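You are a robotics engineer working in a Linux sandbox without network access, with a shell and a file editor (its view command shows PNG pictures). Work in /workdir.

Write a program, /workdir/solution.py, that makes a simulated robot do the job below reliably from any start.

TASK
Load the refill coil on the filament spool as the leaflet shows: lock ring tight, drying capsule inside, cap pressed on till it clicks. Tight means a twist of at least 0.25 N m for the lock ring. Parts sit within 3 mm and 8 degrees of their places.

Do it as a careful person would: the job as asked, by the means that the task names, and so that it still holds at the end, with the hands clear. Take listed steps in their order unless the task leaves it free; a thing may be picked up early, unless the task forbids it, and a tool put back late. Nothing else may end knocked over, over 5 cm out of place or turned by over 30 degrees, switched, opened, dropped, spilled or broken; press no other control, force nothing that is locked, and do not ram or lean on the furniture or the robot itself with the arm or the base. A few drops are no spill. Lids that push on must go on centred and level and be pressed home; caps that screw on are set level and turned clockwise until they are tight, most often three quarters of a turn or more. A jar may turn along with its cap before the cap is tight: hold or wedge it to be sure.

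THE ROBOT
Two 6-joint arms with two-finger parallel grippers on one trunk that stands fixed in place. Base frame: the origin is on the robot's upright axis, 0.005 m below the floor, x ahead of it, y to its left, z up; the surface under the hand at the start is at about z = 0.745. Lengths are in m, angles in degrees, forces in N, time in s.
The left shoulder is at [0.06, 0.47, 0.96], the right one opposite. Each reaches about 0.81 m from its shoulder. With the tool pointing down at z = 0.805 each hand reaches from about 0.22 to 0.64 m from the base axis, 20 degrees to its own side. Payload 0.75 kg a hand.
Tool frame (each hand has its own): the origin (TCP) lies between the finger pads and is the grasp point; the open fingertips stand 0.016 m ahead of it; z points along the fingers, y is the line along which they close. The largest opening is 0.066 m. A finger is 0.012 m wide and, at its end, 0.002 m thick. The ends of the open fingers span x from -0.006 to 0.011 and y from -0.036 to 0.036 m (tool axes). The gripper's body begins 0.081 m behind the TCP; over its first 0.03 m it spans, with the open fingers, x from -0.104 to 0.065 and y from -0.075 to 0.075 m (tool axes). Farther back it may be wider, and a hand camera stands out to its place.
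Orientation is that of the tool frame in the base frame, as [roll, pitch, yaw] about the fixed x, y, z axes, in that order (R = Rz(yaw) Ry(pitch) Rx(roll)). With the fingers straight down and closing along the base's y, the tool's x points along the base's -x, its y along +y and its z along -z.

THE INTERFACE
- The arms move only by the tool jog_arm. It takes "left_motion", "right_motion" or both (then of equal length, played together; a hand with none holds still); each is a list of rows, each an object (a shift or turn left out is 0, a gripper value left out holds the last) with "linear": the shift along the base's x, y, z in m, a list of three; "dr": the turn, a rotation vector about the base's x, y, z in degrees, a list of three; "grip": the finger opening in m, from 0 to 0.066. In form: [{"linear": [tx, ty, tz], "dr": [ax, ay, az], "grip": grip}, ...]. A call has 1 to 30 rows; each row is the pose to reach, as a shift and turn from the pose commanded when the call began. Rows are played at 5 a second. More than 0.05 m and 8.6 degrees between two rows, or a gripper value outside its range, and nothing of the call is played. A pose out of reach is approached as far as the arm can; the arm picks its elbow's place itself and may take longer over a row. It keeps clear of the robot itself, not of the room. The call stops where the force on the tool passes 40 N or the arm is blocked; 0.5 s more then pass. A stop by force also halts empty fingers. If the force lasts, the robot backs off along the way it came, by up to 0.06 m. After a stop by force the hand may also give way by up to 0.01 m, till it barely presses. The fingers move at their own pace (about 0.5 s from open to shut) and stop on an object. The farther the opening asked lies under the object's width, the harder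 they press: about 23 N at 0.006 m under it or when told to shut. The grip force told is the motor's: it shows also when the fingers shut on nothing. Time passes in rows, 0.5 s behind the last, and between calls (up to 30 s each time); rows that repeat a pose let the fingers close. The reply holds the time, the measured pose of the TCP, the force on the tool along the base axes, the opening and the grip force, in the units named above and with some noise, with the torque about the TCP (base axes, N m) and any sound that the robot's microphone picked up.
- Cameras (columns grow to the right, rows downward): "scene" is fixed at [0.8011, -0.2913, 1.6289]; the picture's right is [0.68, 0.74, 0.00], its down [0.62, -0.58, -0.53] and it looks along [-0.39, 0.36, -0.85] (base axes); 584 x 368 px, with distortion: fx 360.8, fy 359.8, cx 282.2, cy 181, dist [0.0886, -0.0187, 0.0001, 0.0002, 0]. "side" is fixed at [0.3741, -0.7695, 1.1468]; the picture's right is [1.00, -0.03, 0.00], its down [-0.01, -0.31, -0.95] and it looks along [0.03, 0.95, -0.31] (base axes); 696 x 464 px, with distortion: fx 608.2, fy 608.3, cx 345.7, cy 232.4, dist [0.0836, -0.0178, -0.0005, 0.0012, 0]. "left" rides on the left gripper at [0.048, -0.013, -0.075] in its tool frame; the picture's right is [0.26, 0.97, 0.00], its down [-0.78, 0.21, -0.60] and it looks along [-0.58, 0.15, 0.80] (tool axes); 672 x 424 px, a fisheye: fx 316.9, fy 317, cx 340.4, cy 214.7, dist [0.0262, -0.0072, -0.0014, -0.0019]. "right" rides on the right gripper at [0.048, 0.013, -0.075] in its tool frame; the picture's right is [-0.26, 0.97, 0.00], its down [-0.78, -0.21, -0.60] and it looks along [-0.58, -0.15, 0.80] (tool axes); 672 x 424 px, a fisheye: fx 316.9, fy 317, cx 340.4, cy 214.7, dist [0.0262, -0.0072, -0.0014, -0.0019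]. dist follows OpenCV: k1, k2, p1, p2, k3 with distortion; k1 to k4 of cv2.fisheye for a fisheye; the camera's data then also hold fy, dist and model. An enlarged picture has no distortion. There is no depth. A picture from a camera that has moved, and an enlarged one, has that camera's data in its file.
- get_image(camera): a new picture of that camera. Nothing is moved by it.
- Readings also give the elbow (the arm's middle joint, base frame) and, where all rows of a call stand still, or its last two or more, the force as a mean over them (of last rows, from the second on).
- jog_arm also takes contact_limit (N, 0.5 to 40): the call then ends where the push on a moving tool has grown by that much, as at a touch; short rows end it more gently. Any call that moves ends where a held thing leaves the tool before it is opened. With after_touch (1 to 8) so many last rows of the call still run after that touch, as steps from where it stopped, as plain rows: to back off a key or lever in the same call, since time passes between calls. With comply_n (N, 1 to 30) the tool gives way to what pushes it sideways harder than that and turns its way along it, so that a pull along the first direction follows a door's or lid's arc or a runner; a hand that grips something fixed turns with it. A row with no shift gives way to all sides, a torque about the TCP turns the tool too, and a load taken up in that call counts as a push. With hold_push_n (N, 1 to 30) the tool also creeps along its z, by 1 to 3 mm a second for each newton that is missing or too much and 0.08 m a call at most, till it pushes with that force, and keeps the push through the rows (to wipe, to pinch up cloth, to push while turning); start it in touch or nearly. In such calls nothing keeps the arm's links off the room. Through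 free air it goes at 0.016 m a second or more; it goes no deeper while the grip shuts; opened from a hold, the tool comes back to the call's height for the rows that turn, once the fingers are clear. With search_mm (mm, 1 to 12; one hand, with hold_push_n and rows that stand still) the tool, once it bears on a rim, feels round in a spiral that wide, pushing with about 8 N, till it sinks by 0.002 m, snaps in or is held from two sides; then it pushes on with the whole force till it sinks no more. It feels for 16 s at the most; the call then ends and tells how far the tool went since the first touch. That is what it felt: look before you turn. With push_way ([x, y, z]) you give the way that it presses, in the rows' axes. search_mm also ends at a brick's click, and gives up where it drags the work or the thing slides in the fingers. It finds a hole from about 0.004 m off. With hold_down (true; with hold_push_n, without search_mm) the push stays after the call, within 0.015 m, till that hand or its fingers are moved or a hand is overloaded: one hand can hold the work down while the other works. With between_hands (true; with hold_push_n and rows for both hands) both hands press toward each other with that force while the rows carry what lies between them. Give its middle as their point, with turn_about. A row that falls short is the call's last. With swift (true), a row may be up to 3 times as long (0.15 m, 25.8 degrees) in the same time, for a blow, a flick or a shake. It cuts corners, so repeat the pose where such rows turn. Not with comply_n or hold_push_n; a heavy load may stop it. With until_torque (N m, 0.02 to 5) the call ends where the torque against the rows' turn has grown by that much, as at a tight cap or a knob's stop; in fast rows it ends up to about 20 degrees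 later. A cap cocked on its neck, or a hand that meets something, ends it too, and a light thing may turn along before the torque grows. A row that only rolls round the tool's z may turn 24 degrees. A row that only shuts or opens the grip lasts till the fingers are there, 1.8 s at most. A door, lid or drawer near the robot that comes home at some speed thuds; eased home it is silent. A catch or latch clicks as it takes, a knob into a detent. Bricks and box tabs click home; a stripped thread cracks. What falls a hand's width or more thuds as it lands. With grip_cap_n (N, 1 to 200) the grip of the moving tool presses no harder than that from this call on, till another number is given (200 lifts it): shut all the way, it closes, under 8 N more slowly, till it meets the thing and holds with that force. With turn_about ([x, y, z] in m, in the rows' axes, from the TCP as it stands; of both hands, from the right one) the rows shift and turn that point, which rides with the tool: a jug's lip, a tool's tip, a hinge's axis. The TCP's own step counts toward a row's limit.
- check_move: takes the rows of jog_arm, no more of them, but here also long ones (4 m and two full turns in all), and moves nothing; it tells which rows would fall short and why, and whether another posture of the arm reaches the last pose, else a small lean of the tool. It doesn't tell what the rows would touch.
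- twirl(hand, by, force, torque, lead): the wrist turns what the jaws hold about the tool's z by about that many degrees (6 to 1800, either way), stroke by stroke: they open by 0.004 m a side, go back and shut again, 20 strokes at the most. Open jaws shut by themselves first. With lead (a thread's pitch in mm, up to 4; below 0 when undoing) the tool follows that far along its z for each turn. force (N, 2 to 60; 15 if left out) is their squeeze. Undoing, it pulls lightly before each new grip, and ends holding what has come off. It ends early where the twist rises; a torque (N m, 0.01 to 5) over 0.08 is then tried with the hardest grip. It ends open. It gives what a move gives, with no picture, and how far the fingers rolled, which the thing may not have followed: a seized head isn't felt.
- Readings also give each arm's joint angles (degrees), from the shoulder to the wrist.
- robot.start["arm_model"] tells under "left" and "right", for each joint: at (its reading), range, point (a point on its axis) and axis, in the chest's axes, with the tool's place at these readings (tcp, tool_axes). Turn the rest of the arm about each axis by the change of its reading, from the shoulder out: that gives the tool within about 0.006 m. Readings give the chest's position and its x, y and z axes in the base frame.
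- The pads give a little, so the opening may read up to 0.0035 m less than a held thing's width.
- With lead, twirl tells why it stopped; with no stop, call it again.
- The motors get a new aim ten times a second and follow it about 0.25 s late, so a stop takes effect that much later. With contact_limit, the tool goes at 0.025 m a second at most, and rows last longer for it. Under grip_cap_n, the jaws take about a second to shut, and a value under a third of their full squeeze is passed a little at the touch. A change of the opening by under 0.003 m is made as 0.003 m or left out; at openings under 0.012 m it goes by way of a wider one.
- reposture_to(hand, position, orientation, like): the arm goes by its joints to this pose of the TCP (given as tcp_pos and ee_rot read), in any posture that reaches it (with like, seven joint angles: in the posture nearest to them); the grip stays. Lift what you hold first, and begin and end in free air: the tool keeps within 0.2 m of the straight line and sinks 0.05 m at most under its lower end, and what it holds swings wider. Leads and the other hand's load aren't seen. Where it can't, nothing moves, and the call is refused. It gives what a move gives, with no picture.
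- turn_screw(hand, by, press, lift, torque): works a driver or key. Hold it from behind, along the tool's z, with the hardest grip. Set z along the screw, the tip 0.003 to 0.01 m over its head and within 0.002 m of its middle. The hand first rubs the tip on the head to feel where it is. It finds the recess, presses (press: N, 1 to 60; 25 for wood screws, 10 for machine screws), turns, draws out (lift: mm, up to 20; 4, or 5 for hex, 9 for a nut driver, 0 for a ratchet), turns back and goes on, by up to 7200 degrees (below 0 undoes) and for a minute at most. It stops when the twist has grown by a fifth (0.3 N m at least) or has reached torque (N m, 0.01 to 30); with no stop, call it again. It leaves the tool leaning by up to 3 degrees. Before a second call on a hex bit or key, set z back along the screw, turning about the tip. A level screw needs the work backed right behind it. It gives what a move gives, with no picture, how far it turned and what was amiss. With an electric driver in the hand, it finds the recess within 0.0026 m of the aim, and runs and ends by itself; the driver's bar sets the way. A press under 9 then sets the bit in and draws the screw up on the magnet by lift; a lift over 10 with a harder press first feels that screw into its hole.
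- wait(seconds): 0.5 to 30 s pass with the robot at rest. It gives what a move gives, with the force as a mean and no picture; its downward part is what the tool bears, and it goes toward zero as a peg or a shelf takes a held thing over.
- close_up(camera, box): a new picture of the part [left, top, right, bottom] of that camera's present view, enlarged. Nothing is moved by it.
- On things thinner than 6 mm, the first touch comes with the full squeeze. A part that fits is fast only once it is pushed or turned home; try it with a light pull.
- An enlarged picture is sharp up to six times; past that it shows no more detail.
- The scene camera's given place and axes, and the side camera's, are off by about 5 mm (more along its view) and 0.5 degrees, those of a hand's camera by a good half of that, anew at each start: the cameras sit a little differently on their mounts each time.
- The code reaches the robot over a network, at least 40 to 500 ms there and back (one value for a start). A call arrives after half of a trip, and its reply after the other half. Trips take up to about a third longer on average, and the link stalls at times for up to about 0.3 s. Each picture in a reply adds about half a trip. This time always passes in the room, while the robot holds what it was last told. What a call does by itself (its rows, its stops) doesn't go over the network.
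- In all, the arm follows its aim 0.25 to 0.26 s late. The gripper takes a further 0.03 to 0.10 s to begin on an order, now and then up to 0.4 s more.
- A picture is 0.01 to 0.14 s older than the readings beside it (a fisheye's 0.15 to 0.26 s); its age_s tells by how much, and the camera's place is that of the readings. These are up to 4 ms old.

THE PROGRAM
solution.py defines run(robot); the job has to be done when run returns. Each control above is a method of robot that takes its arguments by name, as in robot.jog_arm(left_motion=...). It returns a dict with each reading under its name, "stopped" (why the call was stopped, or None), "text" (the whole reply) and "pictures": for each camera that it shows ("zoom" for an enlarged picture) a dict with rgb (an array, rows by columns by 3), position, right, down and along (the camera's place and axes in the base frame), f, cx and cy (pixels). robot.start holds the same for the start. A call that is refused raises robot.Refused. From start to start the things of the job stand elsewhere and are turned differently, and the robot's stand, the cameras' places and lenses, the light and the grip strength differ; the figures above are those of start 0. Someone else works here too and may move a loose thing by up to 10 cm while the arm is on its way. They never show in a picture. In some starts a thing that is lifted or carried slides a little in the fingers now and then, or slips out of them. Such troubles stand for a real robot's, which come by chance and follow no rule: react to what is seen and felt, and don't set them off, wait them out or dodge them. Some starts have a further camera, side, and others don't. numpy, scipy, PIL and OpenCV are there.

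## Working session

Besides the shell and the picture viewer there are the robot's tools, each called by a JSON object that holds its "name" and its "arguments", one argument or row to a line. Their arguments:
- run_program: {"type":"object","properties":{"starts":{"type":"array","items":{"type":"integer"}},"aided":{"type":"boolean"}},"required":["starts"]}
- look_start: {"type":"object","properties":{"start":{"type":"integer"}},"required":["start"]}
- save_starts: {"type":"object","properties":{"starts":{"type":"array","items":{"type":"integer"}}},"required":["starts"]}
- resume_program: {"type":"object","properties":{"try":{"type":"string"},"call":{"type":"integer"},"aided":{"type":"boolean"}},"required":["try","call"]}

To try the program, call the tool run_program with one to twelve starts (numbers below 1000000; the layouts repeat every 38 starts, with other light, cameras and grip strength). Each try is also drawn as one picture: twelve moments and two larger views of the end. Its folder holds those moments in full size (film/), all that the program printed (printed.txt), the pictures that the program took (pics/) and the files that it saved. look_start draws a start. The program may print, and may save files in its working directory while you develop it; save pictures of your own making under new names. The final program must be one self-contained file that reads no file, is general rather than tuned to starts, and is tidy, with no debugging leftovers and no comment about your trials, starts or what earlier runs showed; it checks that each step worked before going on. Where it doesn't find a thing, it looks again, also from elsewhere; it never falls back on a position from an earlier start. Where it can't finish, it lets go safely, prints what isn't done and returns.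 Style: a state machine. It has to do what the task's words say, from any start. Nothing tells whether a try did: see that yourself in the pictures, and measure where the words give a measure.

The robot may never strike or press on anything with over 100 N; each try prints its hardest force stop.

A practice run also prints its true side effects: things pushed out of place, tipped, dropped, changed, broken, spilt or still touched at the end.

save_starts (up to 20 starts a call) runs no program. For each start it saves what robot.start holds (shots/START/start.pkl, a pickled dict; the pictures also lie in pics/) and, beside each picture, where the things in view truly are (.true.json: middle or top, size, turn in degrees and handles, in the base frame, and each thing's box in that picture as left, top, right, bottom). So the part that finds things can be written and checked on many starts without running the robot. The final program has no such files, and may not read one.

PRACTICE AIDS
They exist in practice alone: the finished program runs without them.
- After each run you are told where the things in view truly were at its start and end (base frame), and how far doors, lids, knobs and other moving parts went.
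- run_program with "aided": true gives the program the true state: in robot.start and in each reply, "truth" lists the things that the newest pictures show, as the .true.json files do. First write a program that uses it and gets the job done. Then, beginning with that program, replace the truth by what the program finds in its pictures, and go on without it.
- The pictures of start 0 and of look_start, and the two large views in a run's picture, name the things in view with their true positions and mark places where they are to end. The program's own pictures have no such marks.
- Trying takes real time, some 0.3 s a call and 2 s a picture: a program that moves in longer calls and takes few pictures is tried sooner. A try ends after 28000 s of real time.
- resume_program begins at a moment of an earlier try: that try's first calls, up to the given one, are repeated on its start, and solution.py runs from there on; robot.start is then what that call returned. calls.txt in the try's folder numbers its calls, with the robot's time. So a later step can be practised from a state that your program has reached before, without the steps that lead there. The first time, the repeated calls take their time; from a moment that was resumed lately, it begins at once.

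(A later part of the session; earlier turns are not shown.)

```bash
cd /workdir && ls && cat src/a_base.py && cat src/b_vision.py && cat build.sh
```

```text
build.sh
dev.py
kin.py
lib.py
mont.py
pics
runs
shots
solution.py
src
start0
t_cal.py
t_col.py
t_dim.py
t_fing.py
t_fing2.py
t_fing3.py
t_fit.py
t_play.py
tmp
"""Loads a refill coil on the filament spool: coil, flange, lock ring, drying capsule, cap.

All parts are bodies of revolution. They are found by colour and outline, and measured by fitting
their edges in the hand cameras. The arms are steered joint by joint, allowing for their play.
A state machine (class Job) runs the steps and checks each one before the next.
"""
from dataclasses import dataclass, field

import cv2
import numpy as np
from scipy import ndimage
from scipy.spatial.transform import Rotation

MM = 1e-3
DEG = np.pi / 180
X, Y, UP = np.eye(3)


# ---------------------------------------------------------------------------------------------
# Geometry
# ---------------------------------------------------------------------------------------------

def norm(v):
    return np.linalg.norm(v, axis=-1)


def unit(v):
    return v / (norm(v)[..., None] + 1e-12)


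def ramp(x, low, high):
    """0 at low, 1 at high, clipped beyond them."""
    return np.clip((x - low) / (high - low), 0, 1)


def turn(vector):
    return Rotation.from_rotvec(vector).as_matrix()


def turn_vector(matrix):
    return Rotation.from_matrix(matrix).as_rotvec()


def angle_between(a, b):
    return np.arctan2(norm(np.cross(a, b)), a @ b)


def swing(a, b):
    """The shortest turn that takes direction a to direction b."""
    axis = np.cross(a, b)
    if norm(axis) < 1e-9:
        axis = np.cross(a, X if abs(a[0]) < 0.9 else Y)
    return turn(unit(axis) * angle_between(a, b))


class Pose:
    """A place p and axes R. For a part, p is the middle of its foot and z its own axis."""

    def __init__(self, p=(0, 0, 0), R=None):
        self.p = np.array(p, float)
        self.R = np.eye(3) if R is None else np.array(R, float)

    def __matmul__(self, other):
        return Pose(self.R @ other.p + self.p, self.R @ other.R)

    @property
    def axis(self):
        return self.R[:, 2]

    def inverse(self):
        return Pose(-self.R.T @ self.p, self.R.T)

    def apply(self, points):
        return np.asarray(points, float) @ self.R.T + self.p

    def local(self, points):
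        return (np.asarray(points, float) - self.p) @ self.R

    def at(self, height):
        return self.p + height * self.axis

    def shifted(self, shift):
        return Pose(self.p + shift, self.R)

    def turned(self, R, about):
        return Pose(R @ (self.p - about) + about, R @ self.R)


# ---------------------------------------------------------------------------------------------
# Pictures
# ---------------------------------------------------------------------------------------------

NOTHING, DARK, PALE, GREEN, BLUE, ORANGE, YELLOW, CARD = range(8)


def sample(image, uv):
    """Bilinear look-up at pixel places uv, an array of shape (rows, columns, 2)."""
    return cv2.remap(image, uv.astype(np.float32), None, cv2.INTER_LINEAR,
                     borderMode=cv2.BORDER_REPLICATE)


def chroma(rgb):
    """Red over green, blue over green and brightness, all as logarithms."""
    logs = np.log(rgb + np.float32(8))
    return logs[..., 0] - logs[..., 1], logs[..., 2] - logs[..., 1], logs.mean(-1)


def leaning(rgb, colour):
    """A measure that is higher on a thing of this colour than on what lies round it."""
    red, blue, light = chroma(rgb)
    if colour == DARK:
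        return -2 * np.hypot(red, blue) - 0.6 * light
    if colour == PALE:
        return -2 * np.hypot(red, blue) + 0.6 * light
    weights = {GREEN: (-1.3, -0.7), BLUE: (-0.5, 1), ORANGE: (1, -0.3), YELLOW: (-1.2, -1),
               CARD: (1.3, 0.5)}[colour]
    return weights[0] * red + weights[1] * blue


class View:
    """A picture with the pose of its camera (x right, y down, z along the view)."""

    def __init__(self, picture):
        self.rgb = cv2.GaussianBlur(np.asarray(picture["rgb"], np.float32), (0, 0), 0.7)
        self.size = np.array(self.rgb.shape[1::-1])
        axes = np.column_stack([picture[k] for k in ("right", "down", "along")])
        self.pose = Pose(picture["position"], Rotation.from_matrix(axes).as_matrix())
        self.focal = np.array([picture["f"], picture.get("fy", picture["f"])], float)
        self.middle = np.array([picture["cx"], picture["cy"]], float) - 0.5
        self.model = picture.get("model")
        self.dist = picture.get("dist")
        self.clear = np.ones(self.rgb.shape[:2], np.uint8)

    def project(self, points):
        seen = self.pose.local(points)
        if self.model == "fisheye":
            off = norm(seen[..., :2]) + 1e-12
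            angle = np.minimum(np.arctan2(off, seen[..., 2]), 1.5)
            bent = angle * np.polyval(np.r_[self.dist[::-1], 1], angle ** 2)
            flat = seen[..., :2] * (bent / off)[..., None]
        else:
            flat = seen[..., :2] / np.maximum(seen[..., 2:], 1e-3)
            if self.model == "radial":
                k1, k2, p1, p2 = self.dist[:4]
                r2 = np.minimum((flat ** 2).sum(-1, keepdims=True), 2)
                skew = np.array([p2, p1])
                flat = flat * (1 + k1 * r2 + k2 * r2 ** 2 + 2 * flat @ skew[:, None]) + r2 * skew
        return flat * self.focal + self.middle

    def shows(self, uv, margin=3):
        """Which pixel places lie in the picture and are not covered by the robot's fingers."""
        inside = np.all((uv >= margin) & (uv <= self.size - 1 - margin), axis=-1)
        at = np.clip(uv, 0, self.size - 1).astype(int)
        return inside & (self.clear[at[..., 1], at[..., 0]] > 0)

    def cover(self, corners):
        """Marks the picture of a convex body as covered."""
        ways = np.linspace(0, 1, 9)[:, None, None, None]
        points = (corners[:, None] * ways + corners[None] * (1 - ways)).reshape(-1, 3)
        points = points[self.pose.local(points)[:, 2] > 5 * MM]
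        if len(points) > 2:
            outline = cv2.convexHull(np.clip(self.project(points), -2e4, 2e4).astype(np.int32))
            cv2.fillConvexPoly(self.clear, outline, 0)


# ---------------------------------------------------------------------------------------------
# Shapes and their edges
# ---------------------------------------------------------------------------------------------

@dataclass
class Edges:
    """Points on the visible edges of a shape, with the colours to either side."""
    points: np.ndarray
    along: np.ndarray
    inward: np.ndarray
    inner: np.ndarray
    outer: np.ndarray


class Turned:
    """A body of revolution.

    Each outline runs anticlockwise through corners (radius, height, colour of the next side),
    in millimetres.
    """
    CELL = 0.2 * MM
    MARCH = np.cumsum(np.linspace(0.7, 3.5, 70)) * MM

    def __init__(self, *outlines):
        self.outlines = [np.array(o, float) for o in outlines]
        self.radius, self.height = np.vstack(self.outlines)[:, :2].max(0) * MM
        self.bottom = np.vstack(self.outlines)[:, 1].min() * MM
        self.pivot = UP * (self.bottom + self.height) / 2
        cells = (np.array([self.height, self.radius]) / self.CELL).astype(int) + 4
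        self.section = np.zeros(cells, np.uint8)
        for outline in self.outlines:
            corners = np.round(outline[:, :2] * MM / self.CELL + (0, 1)).astype(np.int32)
            cv2.fillPoly(self.section, [corners], int(outline[0, 2]))
        solid = np.pad(self.section > 0, ((0, 0), (1, 0)), mode="edge")
        self.section[~ndimage.binary_erosion(solid, np.ones((3, 3)))[:, 1:]] = NOTHING

    def with_part(self, part, height):
        """This body with another one set on its axis at that height."""
        return Turned(*self.outlines, *[o + (0, height / MM, 0) for o in part.outlines])

    def colour_at(self, points):
        row = np.round(points[..., 2] / self.CELL).astype(int) + 1
        column = np.round(norm(points[..., :2]) / self.CELL).astype(int)
        rows, columns = self.section.shape
        return self.section[np.clip(row, 0, rows - 1), np.minimum(column, columns - 1)]

    def first_hit(self, points, ways):
        """The colour that each ray meets first."""
        met = self.colour_at(points[:, None] + ways[:, None] * self.MARCH[:, None])
        return met[np.arange(len(met)), (met > 0).argmax(1)]

    def rim_edges(self, outline, eye, step):
        """Edges along the corners of one outline."""
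        for i, (radius, height, colour) in enumerate(outline * (MM, MM, 1)):
            if radius == 0:
                continue
            before = unit(outline[i, :2] - outline[i - 1, :2])
            after = unit(outline[(i + 1) % len(outline), :2] - outline[i, :2])
            angles = np.linspace(0, 2 * np.pi, int(np.clip(6.3 * radius / step, 16, 140)), False)
            out = np.column_stack([np.cos(angles), np.sin(angles), 0 * angles])
            points = radius * out + height * UP
            sight = unit(eye - points)
            facing = [((side[1] * out - side[0] * UP) * sight).sum(1) for side in (before, after)]
            second = facing[1] > facing[0]
            inward = np.where(second[:, None], after[0] * out + after[1] * UP,
                              -before[0] * out - before[1] * UP)
            keep = np.maximum(*facing) > 0
            inner = np.where(second, colour, outline[i - 1, 2])
            yield [a[keep] for a in (points, np.cross(UP, out), inward, inner)]

    def wall_edges(self, outline, eye, step):
        """Edges where the line of sight grazes the outer walls of one outline."""
        for (radius, low, colour), (next_radius, high, _) in zip(
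                outline * (MM, MM, 1), np.roll(outline, -1, 0) * MM):
            if radius != next_radius or high - low < 5 * MM or radius >= norm(eye[:2]):
                continue
            heights = np.linspace(low + MM, high - MM, int(np.clip((high - low) / step, 3, 40)))
            for side in (-1, 1):
                angle = np.arctan2(eye[1], eye[0]) + side * np.arccos(radius / norm(eye[:2]))
                out = np.tile([np.cos(angle), np.sin(angle), 0], (len(heights), 1))
                yield [radius * out + heights[:, None] * UP, 0 * out + UP, -out,
                       np.full(len(heights), colour)]

    def edges(self, eye, step):
        pieces = [piece for outline in self.outlines for kind in (self.rim_edges, self.wall_edges)
                  for piece in kind(outline, eye, step)]
        points, along, inward, inner = [np.concatenate(a) for a in zip(*pieces)]
        keep = self.first_hit(points, unit(eye - points)) == NOTHING
        points, along, inward, inner = [a[keep] for a in (points, along, inward, inner)]
        away = unit(points - eye)
        aside = unit(np.cross(away, along))
        aside *= -np.sign((aside * inward).sum(1))[:, None]
        outer = self.first_hit(points + 0.6 * MM * aside - MM * away, away)
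        return Edges(points, along, -aside, inner.astype(int), outer)


def outline(colour, *corners):
    return [(radius, height, colour) for radius, height in corners]


def tube(colour, inner, outer, low, high):
    return outline(colour, (inner, low), (outer, low), (outer, high), (inner, high))


SPOOL = Turned(
    tube(DARK, 64, 75, 0, 4),
    outline(DARK, (15, 0), (41, 0), (41, 4), (34.5, 4), (34.5, 11), (31.5, 14), (15, 14)),
    outline(PALE, (9.6, 14), (15, 14), (15, 76.5), (12, 76.5), (12, 82.5), (10.5, 84), (9.6, 84)))
COIL = Turned(tube(GREEN, 37.5, 70, 0, 40), tube(CARD, 35, 37.5, 0, 40))
FLANGE = Turned(
    tube(DARK, 64, 75, 8, 12),
    outline(DARK, (15.7, 0), (32, 0), (34, 2), (34, 8), (41, 8), (41, 12), (25, 12), (25, 24),
            (15.7, 24)))
RING = Turned(tube(BLUE, 15.4, 26.4, 0, 14))
CAPSULE = Turned(outline(ORANGE, (0, 0), (7.5, 0), (9, 1.5), (9, 48), (0, 48)),
                 outline(PALE, (0, 48), (9, 48), (9, 66.5), (7.5, 68), (0, 68)))
CAP = Turned(outline(YELLOW, (12.4, 0), (18, 0), (18, 25), (16, 27), (0, 27), (0, 23), (12.4, 23)))


# ---------------------------------------------------------------------------------------------
# Fitting a shape to the edges in pictures
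# ---------------------------------------------------------------------------------------------

@dataclass
class Fit:
    pose: Pose
    support: float      # share of the expected edge points that were found
    count: int          # edge points found
    error: float        # of the position, in its worst direction
    lean_error: float

    def good(self, support=0.45, count=40):
        return self.support >= support and self.count >= count


class Probes:
    """Short lines across a shape's expected edges in one view, and the edges found on them."""

    def __init__(self, view, shape, pose, reach, blockers):
        pivot = pose.apply(shape.pivot)
        scale = view.focal[0] / norm(pivot - view.pose.p)
        edges = shape.edges(pose.local(view.pose.p), 5 / scale)
        points = pose.apply(edges.points)
        keep = view.shows(view.project(points))
        for body, place in blockers:
            sight = unit(view.pose.p - points) @ place.R
            keep &= body.first_hit(place.local(points), sight) == NOTHING
        self.count = int(keep.sum())
        if not self.count:
            return
        self.points = points = points[keep]
        self.uv = uv = view.project(points)
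        along = unit(view.project(points + 1e-4 * edges.along[keep] @ pose.R.T) - uv)
        inward = view.project(points + 1e-4 * edges.inward[keep] @ pose.R.T) - uv
        across = along[:, ::-1] * (1, -1)
        across *= -np.sign((across * inward).sum(1))[:, None]
        self.across = across
        moves = [0 * points + e for e in np.eye(3)] + [np.cross(e, points - pivot)
                                                       for e in np.eye(3)]
        self.slopes = np.column_stack(
            [((view.project(points + 1e-5 * move) - uv) * across).sum(1) / 1e-5 for move in moves])
        self.reach = int(np.clip(reach * scale, 3, 110))
        self.strength = self.measure(view, along, edges.inner[keep], edges.outer[keep])

    def measure(self, view, along, inner, outer):
        """How well each place on each probe looks like the edge that is sought, from 0 to 1."""
        steps = np.arange(-self.reach - 3, self.reach + 4)
        places = self.uv[:, None] + steps[:, None] * self.across[:, None]
        strips = [sample(view.rgb, places + k * along[:, None]) for k in (-2, -1, 0, 1, 2)]
        rgb = sum(strips) / len(strips)
        light = rgb[:, 3:-3].mean(-1) + 30
        self.change = change = norm(rgb[:, 4:-2] - rgb[:, 2:-4])
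        askew = norm(strips[3] - strips[1])[:, 3:-3]
        contrast = change / light
        strength = contrast ** 2 / (contrast ** 2 + 0.07 ** 2) * ramp(askew / (change + 1), 0.9, 0.4)
        for colour in np.unique(inner[inner != outer]):
            rows = (inner == colour) & (outer != colour)
            measure = leaning(rgb[rows], colour)
            strength[rows] *= 0.15 + 0.85 * ramp(measure[:, :-6] - measure[:, 6:], -0.03, 0.25)
        strength[inner == outer] *= 0.6
        peak = change >= ndimage.maximum_filter1d(change, 3, axis=1)
        peak[:, [0, -1]] = False
        return strength * peak * view.shows(places[:, 3:-3])

    def peaks(self, most=6):
        """The offsets in pixels and the strengths of the best edges on each probe."""
        best = np.argsort(-self.strength, axis=1)[:, :most]
        rows = np.arange(self.count)[:, None]
        at = np.clip(best, 1, 2 * self.reach - 1)
        left, here, right = (self.change[rows, at + k] for k in (-1, 0, 1))
        between = np.clip((right - left) / np.maximum(4 * here - 2 * left - 2 * right, 1e-6), -1, 1)
        return best + between - self.reach, self.strength[rows, best]


def best_guess(slopes, offsets, strengths, slack, spread, rng):
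    """The small move that lays the most probes on an edge, out of many drawn at random."""
    odds = strengths.ravel() ** 2 + 1e-9
    rows, columns = np.divmod(rng.choice(odds.size, (500, 5), p=odds / odds.sum()),
                              strengths.shape[1])
    drawn = slopes[rows] * spread
    noise = np.eye(5) * (0.5 * slack[rows][:, None]) ** 2
    noise[::2, 3:, 3:] *= 1e6
    pulls = np.linalg.solve(drawn @ drawn.transpose(0, 2, 1) + noise,
                            offsets[rows, columns][..., None])
    moves = np.vstack([np.zeros(6), (drawn * pulls).sum(1)])
    some = rng.permutation(len(slopes))[:250]
    miss = (offsets[some] - ((moves * spread) @ slopes[some].T)[..., None]) / slack[some, None]
    scores = (strengths[some] / (1 + miss ** 2) ** 2).max(-1).mean(-1)
    return moves[np.argmax(scores * np.exp(-0.008 * (moves ** 2).sum(1)))] * spread


def fit(shape, views, guess, spread, lean, blockers=()):
    """Fits a shape's pose to the views, from a guess that is good to about spread and lean."""
    rng = np.random.default_rng(0)
    prior = np.r_[np.broadcast_to(spread, 3), [lean] * 3]
    first = 2.5 * np.max(spread) + 2 * lean * shape.radius
    pose = guess
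    for share in (1, 0.6, 0.3, 0.12, 0, 0):
        probes = [Probes(view, shape, pose, first * share, blockers) for view in views]
        probes = [p for p in probes if p.count]
        if sum(p.count for p in probes) < 12:
            return Fit(guess, 0, 0, np.max(spread), lean)
        slopes = np.vstack([p.slopes for p in probes])
        offsets, strengths = [np.vstack(a) for a in zip(*[p.peaks() for p in probes])]
        slack = np.concatenate([np.full(p.count, 1.3 + 0.06 * p.reach) for p in probes])
        pivot = pose.apply(shape.pivot)
        drift = np.r_[pivot - guess.apply(shape.pivot), turn_vector(pose.R @ guess.R.T)]
        move = np.zeros(6)
        if share:
            spreads = prior * np.repeat([share ** 0.5, share ** 0.3], 3)
            move = best_guess(slopes, offsets, strengths, slack, spreads, rng)
        rows = np.arange(len(slopes))
        for _ in range(6):
            miss = (offsets - (slopes @ move)[:, None]) / slack[:, None]
            weights = strengths / (1 + miss ** 2) ** 2
            best = weights.argmax(1)
            weight = weights[rows, best] / slack ** 2
            stiffness = (slopes.T * weight) @ slopes + np.diag(prior ** -2)
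            move = np.linalg.solve(
                stiffness, (slopes.T * weight) @ offsets[rows, best] - drift / prior ** 2)
        pose = pose.turned(turn(move[3:]), pivot).shifted(move[:3])
    found = (np.abs(miss[rows, best]) < 1.3) & (strengths[rows, best] > 0.2)
    doubt = np.linalg.inv(stiffness)
    level = pose.R[:, :2]
    result = Fit(pose, found.mean(), int(found.sum()), np.linalg.eigvalsh(doubt[:3, :3])[-1] ** 0.5,
                 np.linalg.eigvalsh(level.T @ doubt[3:, 3:] @ level)[-1] ** 0.5)
    result.debug = (probes, found, offsets[rows, best], slopes @ move)  # DEV
    return result
#!/bin/bash
# ./build.sh dev|final
cd /workdir
if [ "$1" = final ]; then cat src/[a-y]_*.py | grep -v '# DEV$' > solution.py; else cat src/*.py > solution.py; fi
cat src/*.py > lib.py
```

```bash
cd /workdir && cat dev.py && cat kin.py && cat mont.py && cat t_fing3.py && cat t_cal.py && cat solution.py
```

```text
import json,pickle,numpy as np,cv2,glob,os
from mont import mont
def truth(s):
    T={}
    for c in ['scene','left','right','side']:
        f=f'shots/{s}/pics/000_{c}.true.json'
        if os.path.exists(f):
            for t in json.load(open(f))['things']: T[t['name']]=t
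    return T
def start(s): return pickle.load(open(f'shots/{s}/start.pkl','rb'))
def load(path):
    path=path.replace('.png','').replace('.json','')
    d=json.load(open(path+'.json'));d['rgb']=cv2.imread(path+'.png')[...,::-1].copy();return d
np.set_printoptions(precision=2,suppress=True,linewidth=200)
def draw(view,f,im=None,k=0):
    if im is None:
        im=np.clip(view.rgb[...,::-1],0,255).astype(np.uint8).copy()
        e=cv2.morphologyEx(view.clear,cv2.MORPH_GRADIENT,np.ones((2,2),np.uint8));im[e>0]=(255,255,0)
    if not hasattr(f,'debug'): return im
    probes,found,off,pred=f.debug
    if k>=len(probes): return im
    a=sum(p.count for p in probes[:k]);p=probes[k]
    for uv,ac,ok,m in zip(p.uv,p.across,found[a:],pred[a:]):
        cv2.circle(im,tuple(np.round((uv+ac*m)*8).astype(int)),10,(0,255,0) if ok else (255,0,255),-1,cv2.LINE_AA,3)
    return im
def dims(sh,fits,anchors=()):
    V=np.unique(np.vstack(sh.outlines)[:,:2],axis=0);rs=np.unique(V[:,0]);zs=np.unique(V[:,1]);nd=len(rs)+len(zs)
    n=nd+6*len(fits);H=np.zeros((n,n));b=np.zeros(n)
    for k,f in enumerate(fits):
        probes,found,off,pred=f.debug;p=probes[0];L=f.pose.local(p.points)*1e3;r=np.hypot(L[:,0],L[:,1])
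        ri=abs(r[:,None]-rs).argmin(1);zi=abs(L[:,2,None]-zs).argmin(1)
        out=np.c_[L[:,:2]/r[:,None],0*r]@f.pose.R.T
        J=np.zeros((len(r),n));i=np.arange(len(r))
        J[i,ri]=(p.slopes[:,:3]*out).sum(1)*1e-3;J[i,len(rs)+zi]=p.slopes[:,:3]@f.pose.axis*1e-3
        J[:,nd+6*k:nd+6*k+6]=p.slopes*1e-3
        w=p.strength.max(1)*(p.strength.max(1)>.3)/(1+((off-pred)/2)**2)
        H+=(J.T*w)@J;b+=(J.T*w)@off
    pr=np.r_[np.full(nd,1/.3**2),np.full(n-nd,1e-5)]
    for kind,val in anchors: pr[abs(rs-val).argmin() if kind=='r' else len(rs)+abs(zs-val).argmin()]=1e6
    C=np.linalg.inv(H+np.diag(pr));x=C@b;s=np.sqrt(np.diag(C))
    print('r',' '.join('%.1f>%.2f(%.2f)'%(a,a+d,e) for a,d,e in zip(rs,x,s)))
    print('z',' '.join('%.1f>%.2f(%.2f)'%(a,a+d,e) for a,d,e in zip(zs,x[len(rs):],s[len(rs):])))
import numpy as np
from scipy.spatial.transform import Rotation as Rot
SH={'left':np.array([0.06,0.47,0.96]),'right':np.array([0.06,-0.47,0.96])}
L1,L2,L3=0.30585,0.3,0.1997
OFF=np.arctan2(0.05955,0.3)
def Rx(a): return Rot.from_rotvec([a,0,0]).as_matrix()
def Ry(a): return Rot.from_rotvec([0,a,0]).as_matrix()
def Rz(a): return Rot.from_rotvec([0,0,a]).as_matrix()
def toolR(yaw,tilt): return Rz(np.radians(yaw))@Ry(np.radians(180-tilt))
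def fk(h,q):
    A=Rz(q[0]);B=A@Ry(q[1]+q[2]);R=B@Rz(q[3])@Ry(q[4])@Rz(q[5])
    return SH[h]+(A@Ry(q[1]+OFF))[:,2]*L1+B[:,2]*L2+R[:,2]*L3,R
def ik(h,p,R):
    w=p-R[:,2]*L3-SH[h];d=np.linalg.norm(w)
    q0=np.arctan2(w[1],w[0])
    bend=np.arccos(np.clip((d*d-L1*L1-L2*L2)/(2*L1*L2),-1,1))
    q1=np.arctan2(np.hypot(w[0],w[1]),w[2])-np.arctan2(L2*np.sin(bend),L1+L2*np.cos(bend))-OFF
    q2=bend+OFF
    W=(Rz(q0)@Ry(q1+q2)).T@R
    return np.array([q0,q1,q2,np.arctan2(W[1,2],W[0,2]),np.arccos(W[2,2]),np.arctan2(W[2,1],-W[2,0])])
def pose(r,h): return np.array(r[h+'_tcp_pos']),Rot.from_euler('xyz',r[h+'_ee_rot'],degrees=True).as_matrix()
import sys,cv2,numpy as np
def mont(files,out,cols,scale=1.0,labels=None):
    ims=[]
    for i,f in enumerate(files):
        im=cv2.imread(f) if isinstance(f,str) else f.copy()
        if scale!=1: im=cv2.resize(im,None,fx=scale,fy=scale,interpolation=cv2.INTER_AREA if scale<1 else cv2.INTER_CUBIC)
        t=labels[i] if labels else (f[-28:] if isinstance(f,str) else str(i))
        cv2.putText(im,t,(3,14),0,0.45,(0,0,0),3);cv2.putText(im,t,(3,14),0,0.45,(0,255,255),1)
        ims.append(im)
    h=max(i.shape[0] for i in ims);w=max(i.shape[1] for i in ims)
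    rows=(len(ims)+cols-1)//cols
    M=np.zeros((rows*h,cols*w,3),np.uint8)
    for k,im in enumerate(ims):
        r,c=divmod(k,cols);M[r*h:r*h+im.shape[0],c*w:c*w+im.shape[1]]=im
    cv2.imwrite(out,M)
if __name__=='__main__':
    mont(sys.argv[4:],sys.argv[1],int(sys.argv[2]),float(sys.argv[3]))
from dev import *
from lib import *
import kin
class Fing:
    pivot=np.array([0,0,0.016]);radius=0.03
    def __init__(s,x,w): s.x,s.w=x,w
    def pts(s,x):
        A=x[0:3];B=x[3:6];C=x[6:9];C2=np.r_[x[9:11],-15];B2=np.r_[x[11:13],-15];B1=np.r_[x[13:15],16];o=[]
        for sg in (-1,1):
            for a,b,n,inw in ((C,C2,20,(-1,-1,0)),(A,B,8,(0,1,-1)),(B1,B2,20,(0,1,0))):
                P=(a+np.linspace(.15,.85,n)[:,None]*(b-a))*MM+[0,s.w/2,0];m=np.array([1,sg,1])
                o.append((P*m,np.tile(unit(b-a)*m,(n,1)),np.tile(np.array(inw)*m,(n,1))))
        return [np.vstack(a) for a in zip(*o)]
    def edges(s,eye,step):
        P,a,i=s.pts(s.x);return Edges(P,a,i,np.full(len(P),DARK),np.zeros(len(P),int))
G={}
for run in sorted(glob.glob('runs/006_*')):
    log,pics=pickle.load(open(run+'/log.pkl','rb'))
    for p in pics:
        h=p['cam'];w=p['read'][h+'_grip_width']
        if p['tag']!='finger' or w<0.01: continue
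        v=View(p['pic']);v.pose=Pose(*kin.pose(p['read'],h)).inverse()@v.pose;G.setdefault((int(run[14:]),h),[]).append((v,w))
for s in range(28):
    d=start(s)
    for h in ('left','right'):
        if (s,h) in G: continue
        v=View(d['pictures'][h]);v.pose=Pose(*kin.pose(d,h)).inverse()@v.pose;G[s,h]=[(v,0.066)]
x=np.array([8,0,16,-2,0,16,8,1,16,17,11,-12,0,-2,0.]);PO={k:Pose() for k in G}
for it in range(6):
    n=15+6*len(G);H=np.zeros((n,n));b=np.zeros(n);sup=[]
    for k,(key,L) in enumerate(G.items()):
        f=fit(Fing(x,L[0][1]),[L[0][0]],Pose(),2*MM,0.3*DEG);sup.append(f.support);PO[key]=f.pose
        sl=slice(15+6*k,21+6*k);pr=np.r_[[1/2**2]*3,[1/5**2]*3];H[sl,sl]+=np.diag(pr)
        if f.support<0.7 and it>0: continue
        b[sl]-=pr*np.r_[f.pose.apply(Fing.pivot)-Fing.pivot,turn_vector(f.pose.R)]*1e3
        for v,w in L:
            sh=Fing(x,w);p=Probes(v,sh,f.pose,1.2*MM,());off,st=p.peaks();off=off[:,0];P0=sh.pts(x)[0]
            if p.count!=len(P0): continue
            J=np.zeros((p.count,n));J[:,sl]=p.slopes*1e-3
            for j in range(15): J[:,j]=((sh.pts(x+np.eye(15)[j])[0]-P0)*p.slopes[:,:3]).sum(1)
            wt=st[:,0]/(1+(off/1.5)**2);H+=(J.T*wt)@J;b+=(J.T*wt)@off
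    H[:15,:15]+=np.eye(15)*0.3;H[8,8]+=1e5
    x=x+np.linalg.solve(H,b)[:15];print(x,np.median(sup))
for h in ('left','right'):
    A=np.array([(PO[k].apply(Fing.pivot)-Fing.pivot)/MM for k,s in zip(G,sup) if k[1]==h and s>.7]);print(h,len(A),A.mean(0),A.std(0))
for k,s in list(zip(G,sup))[:8]: print(k,s,-(PO[k].apply(Fing.pivot)-Fing.pivot)/MM,turn_vector(PO[k].R)/DEG)
from dev import *
from lib import *
import kin
from scipy.optimize import least_squares
SH={'spool flange':FLANGE,'lock ring':RING,'spool half':SPOOL,'refill coil':COIL,'drying capsule':CAPSULE,'stem cap':CAP}
for run in sorted(glob.glob('runs/006_*')):
    log,pics=pickle.load(open(run+'/log.pkl','rb'))
    for h in ('left','right'):
        D=[]
        for p in pics:
            if p['tag']=='finger' or p['cam']!=h: continue
            n,kind=p['tag'].rsplit(' ',1);t=[t for t in p['truth'] if t['name']==n][0];sh=SH[n]
            v=View(p['pic']);g=Pose(np.array(t['centre'])-sh.pivot)
            f=fit(sh,[v],g,8*MM,(4 if t['tilt']==0 else 12)*DEG)
            if not f.good(0.6,100) or n=='drying capsule': continue
            T=Pose(*kin.pose(p['read'],h))
            D.append((kin.ik(h,T.p,T.R),T.inverse()@f.pose,sh,t,f))
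        def res(x,raw=False):
            o=[]
            for q,L,sh,t,f in D:
                g2=np.sin(q[1]+q[2]);g1=np.sin(q[1]+.2)+0.7*g2
                P=Pose(*kin.fk(h,q+x[:6]*DEG+np.array([0,g1*x[12],g2*x[13],0,0,0])*DEG))@Pose(x[6:9]*MM,turn(x[9:12]*DEG))@L
                e=np.r_[(P.apply(sh.pivot)-t['centre'])/MM,P.axis[:2]/DEG*(t['tilt']==0)]
                o.append(e if raw else e/np.r_[[np.hypot(.6,f.error/MM)]*3,[np.hypot(.2,f.lean_error/DEG)]*2])
            return np.array(o) if raw else np.r_[np.ravel(o),x[:6]/3,x[6:9]/2,x[9:12]/.3,x[12:]/1]
        r=least_squares(res,np.zeros(14));print(run[9:],h,len(D),'off',r.x[:6],'cam',r.x[6:9],'sag',r.x[12:],'rms',res(r.x,True).std(0))
import numpy as np
from scipy.spatial.transform import Rotation as Rot
SH={'left':np.array([0.06,0.47,0.96]),'right':np.array([0.06,-0.47,0.96])}
L1,L2,L3=0.30585,0.3,0.1997
OFF=np.arctan2(0.05955,0.3)
def Rx(a): return Rot.from_rotvec([a,0,0]).as_matrix()
def Ry(a): return Rot.from_rotvec([0,a,0]).as_matrix()
def Rz(a): return Rot.from_rotvec([0,0,a]).as_matrix()
def toolR(yaw,tilt): return Rz(np.radians(yaw))@Ry(np.radians(180-tilt))
def fk(h,q):
    A=Rz(q[0]);B=A@Ry(q[1]+q[2]);R=B@Rz(q[3])@Ry(q[4])@Rz(q[5])
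    return SH[h]+(A@Ry(q[1]+OFF))[:,2]*L1+B[:,2]*L2+R[:,2]*L3,R
def ik(h,p,R):
    w=p-R[:,2]*L3-SH[h];d=np.linalg.norm(w)
    q0=np.arctan2(w[1],w[0])
    bend=np.arccos(np.clip((d*d-L1*L1-L2*L2)/(2*L1*L2),-1,1))
    q1=np.arctan2(np.hypot(w[0],w[1]),w[2])-np.arctan2(L2*np.sin(bend),L1+L2*np.cos(bend))-OFF
    q2=bend+OFF
    W=(Rz(q0)@Ry(q1+q2)).T@R
    return np.array([q0,q1,q2,np.arctan2(W[1,2],W[0,2]),np.arccos(W[2,2]),np.arctan2(W[2,1],-W[2,0])])
def pose(r,h): return np.array(r[h+'_tcp_pos']),Rot.from_euler('xyz',r[h+'_ee_rot'],degrees=True).as_matrix()
import pickle
def run(robot):
    T={t['name']:np.array(t['centre']) for t in robot.start['truth']}
    log=[];cmd={};rng=np.random.default_rng(1)
    def goq(h,q,tag,n=5,grip=None):
        q0=cmd[h];p0,R0=fk(h,q0);rows=[]
        for s in list(1-(1-np.arange(1,n+1)/n)**2)+[1]:
            p,R=fk(h,q0+(q-q0)*s);rows.append({'linear':list(p-p0),'dr':list(Rot.from_matrix(R@R0.T).as_rotvec(degrees=True))})
        if grip is not None: rows[0]['grip']=grip
        r=robot.jog_arm(**{h+'_motion':rows});cmd[h]=q
        log.append((tag,h,q,{k:v for k,v in r.items() if k!='pictures'}))
        if r['stopped']:print(tag,r['stopped'])
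        return r
    for h,sg in(('left',1),('right',-1)):
        for D,tilt in((0.4,15),(0.52,30),(0.66,35)):
            yaw=sg*(15 if D>0.6 else 0);R=toolR(yaw,tilt);p=SH[h]+Rz(np.radians(yaw))@[D,0,-0.06]
            robot.reposture_to(hand=h,position=list(p),orientation=list(Rot.from_matrix(R).as_euler('xyz',degrees=True)))
            q0=cmd[h]=ik(h,p,R)
            for i in range(10):
                goq(h,q0+np.radians(rng.uniform(1,2,6)*[1,1.5,1.5,2,2,2]*(-1)**i*np.array([1,1,(-1)**(i//4),1,-1,1])),'free')
        R=toolR(-sg*8,35);p=SH[h]+Rz(np.radians(-sg*8))@[0.62,0,-0.06]
        if h=='right':
            goq(h,ik(h,p,R),'x',20,grip=0)
            z0=T['work board'][2]-0.011+0.02
            p[2]=z0+0.02;goq(h,ik(h,p,R),'x',15)
            for k in range(14):
                p[2]-=0.008;r=goq(h,ik(h,p,R),'press',2)
                if abs(r[h+'_force'][2])>24 or r['stopped']:break
            r=robot.wait(seconds=2);log.append(('press',h,cmd[h],r))
            for k in range(k+3):
                p[2]+=0.008;goq(h,ik(h,p,R),'press',2)
    pickle.dump(log,open('log.pkl','wb'))
```

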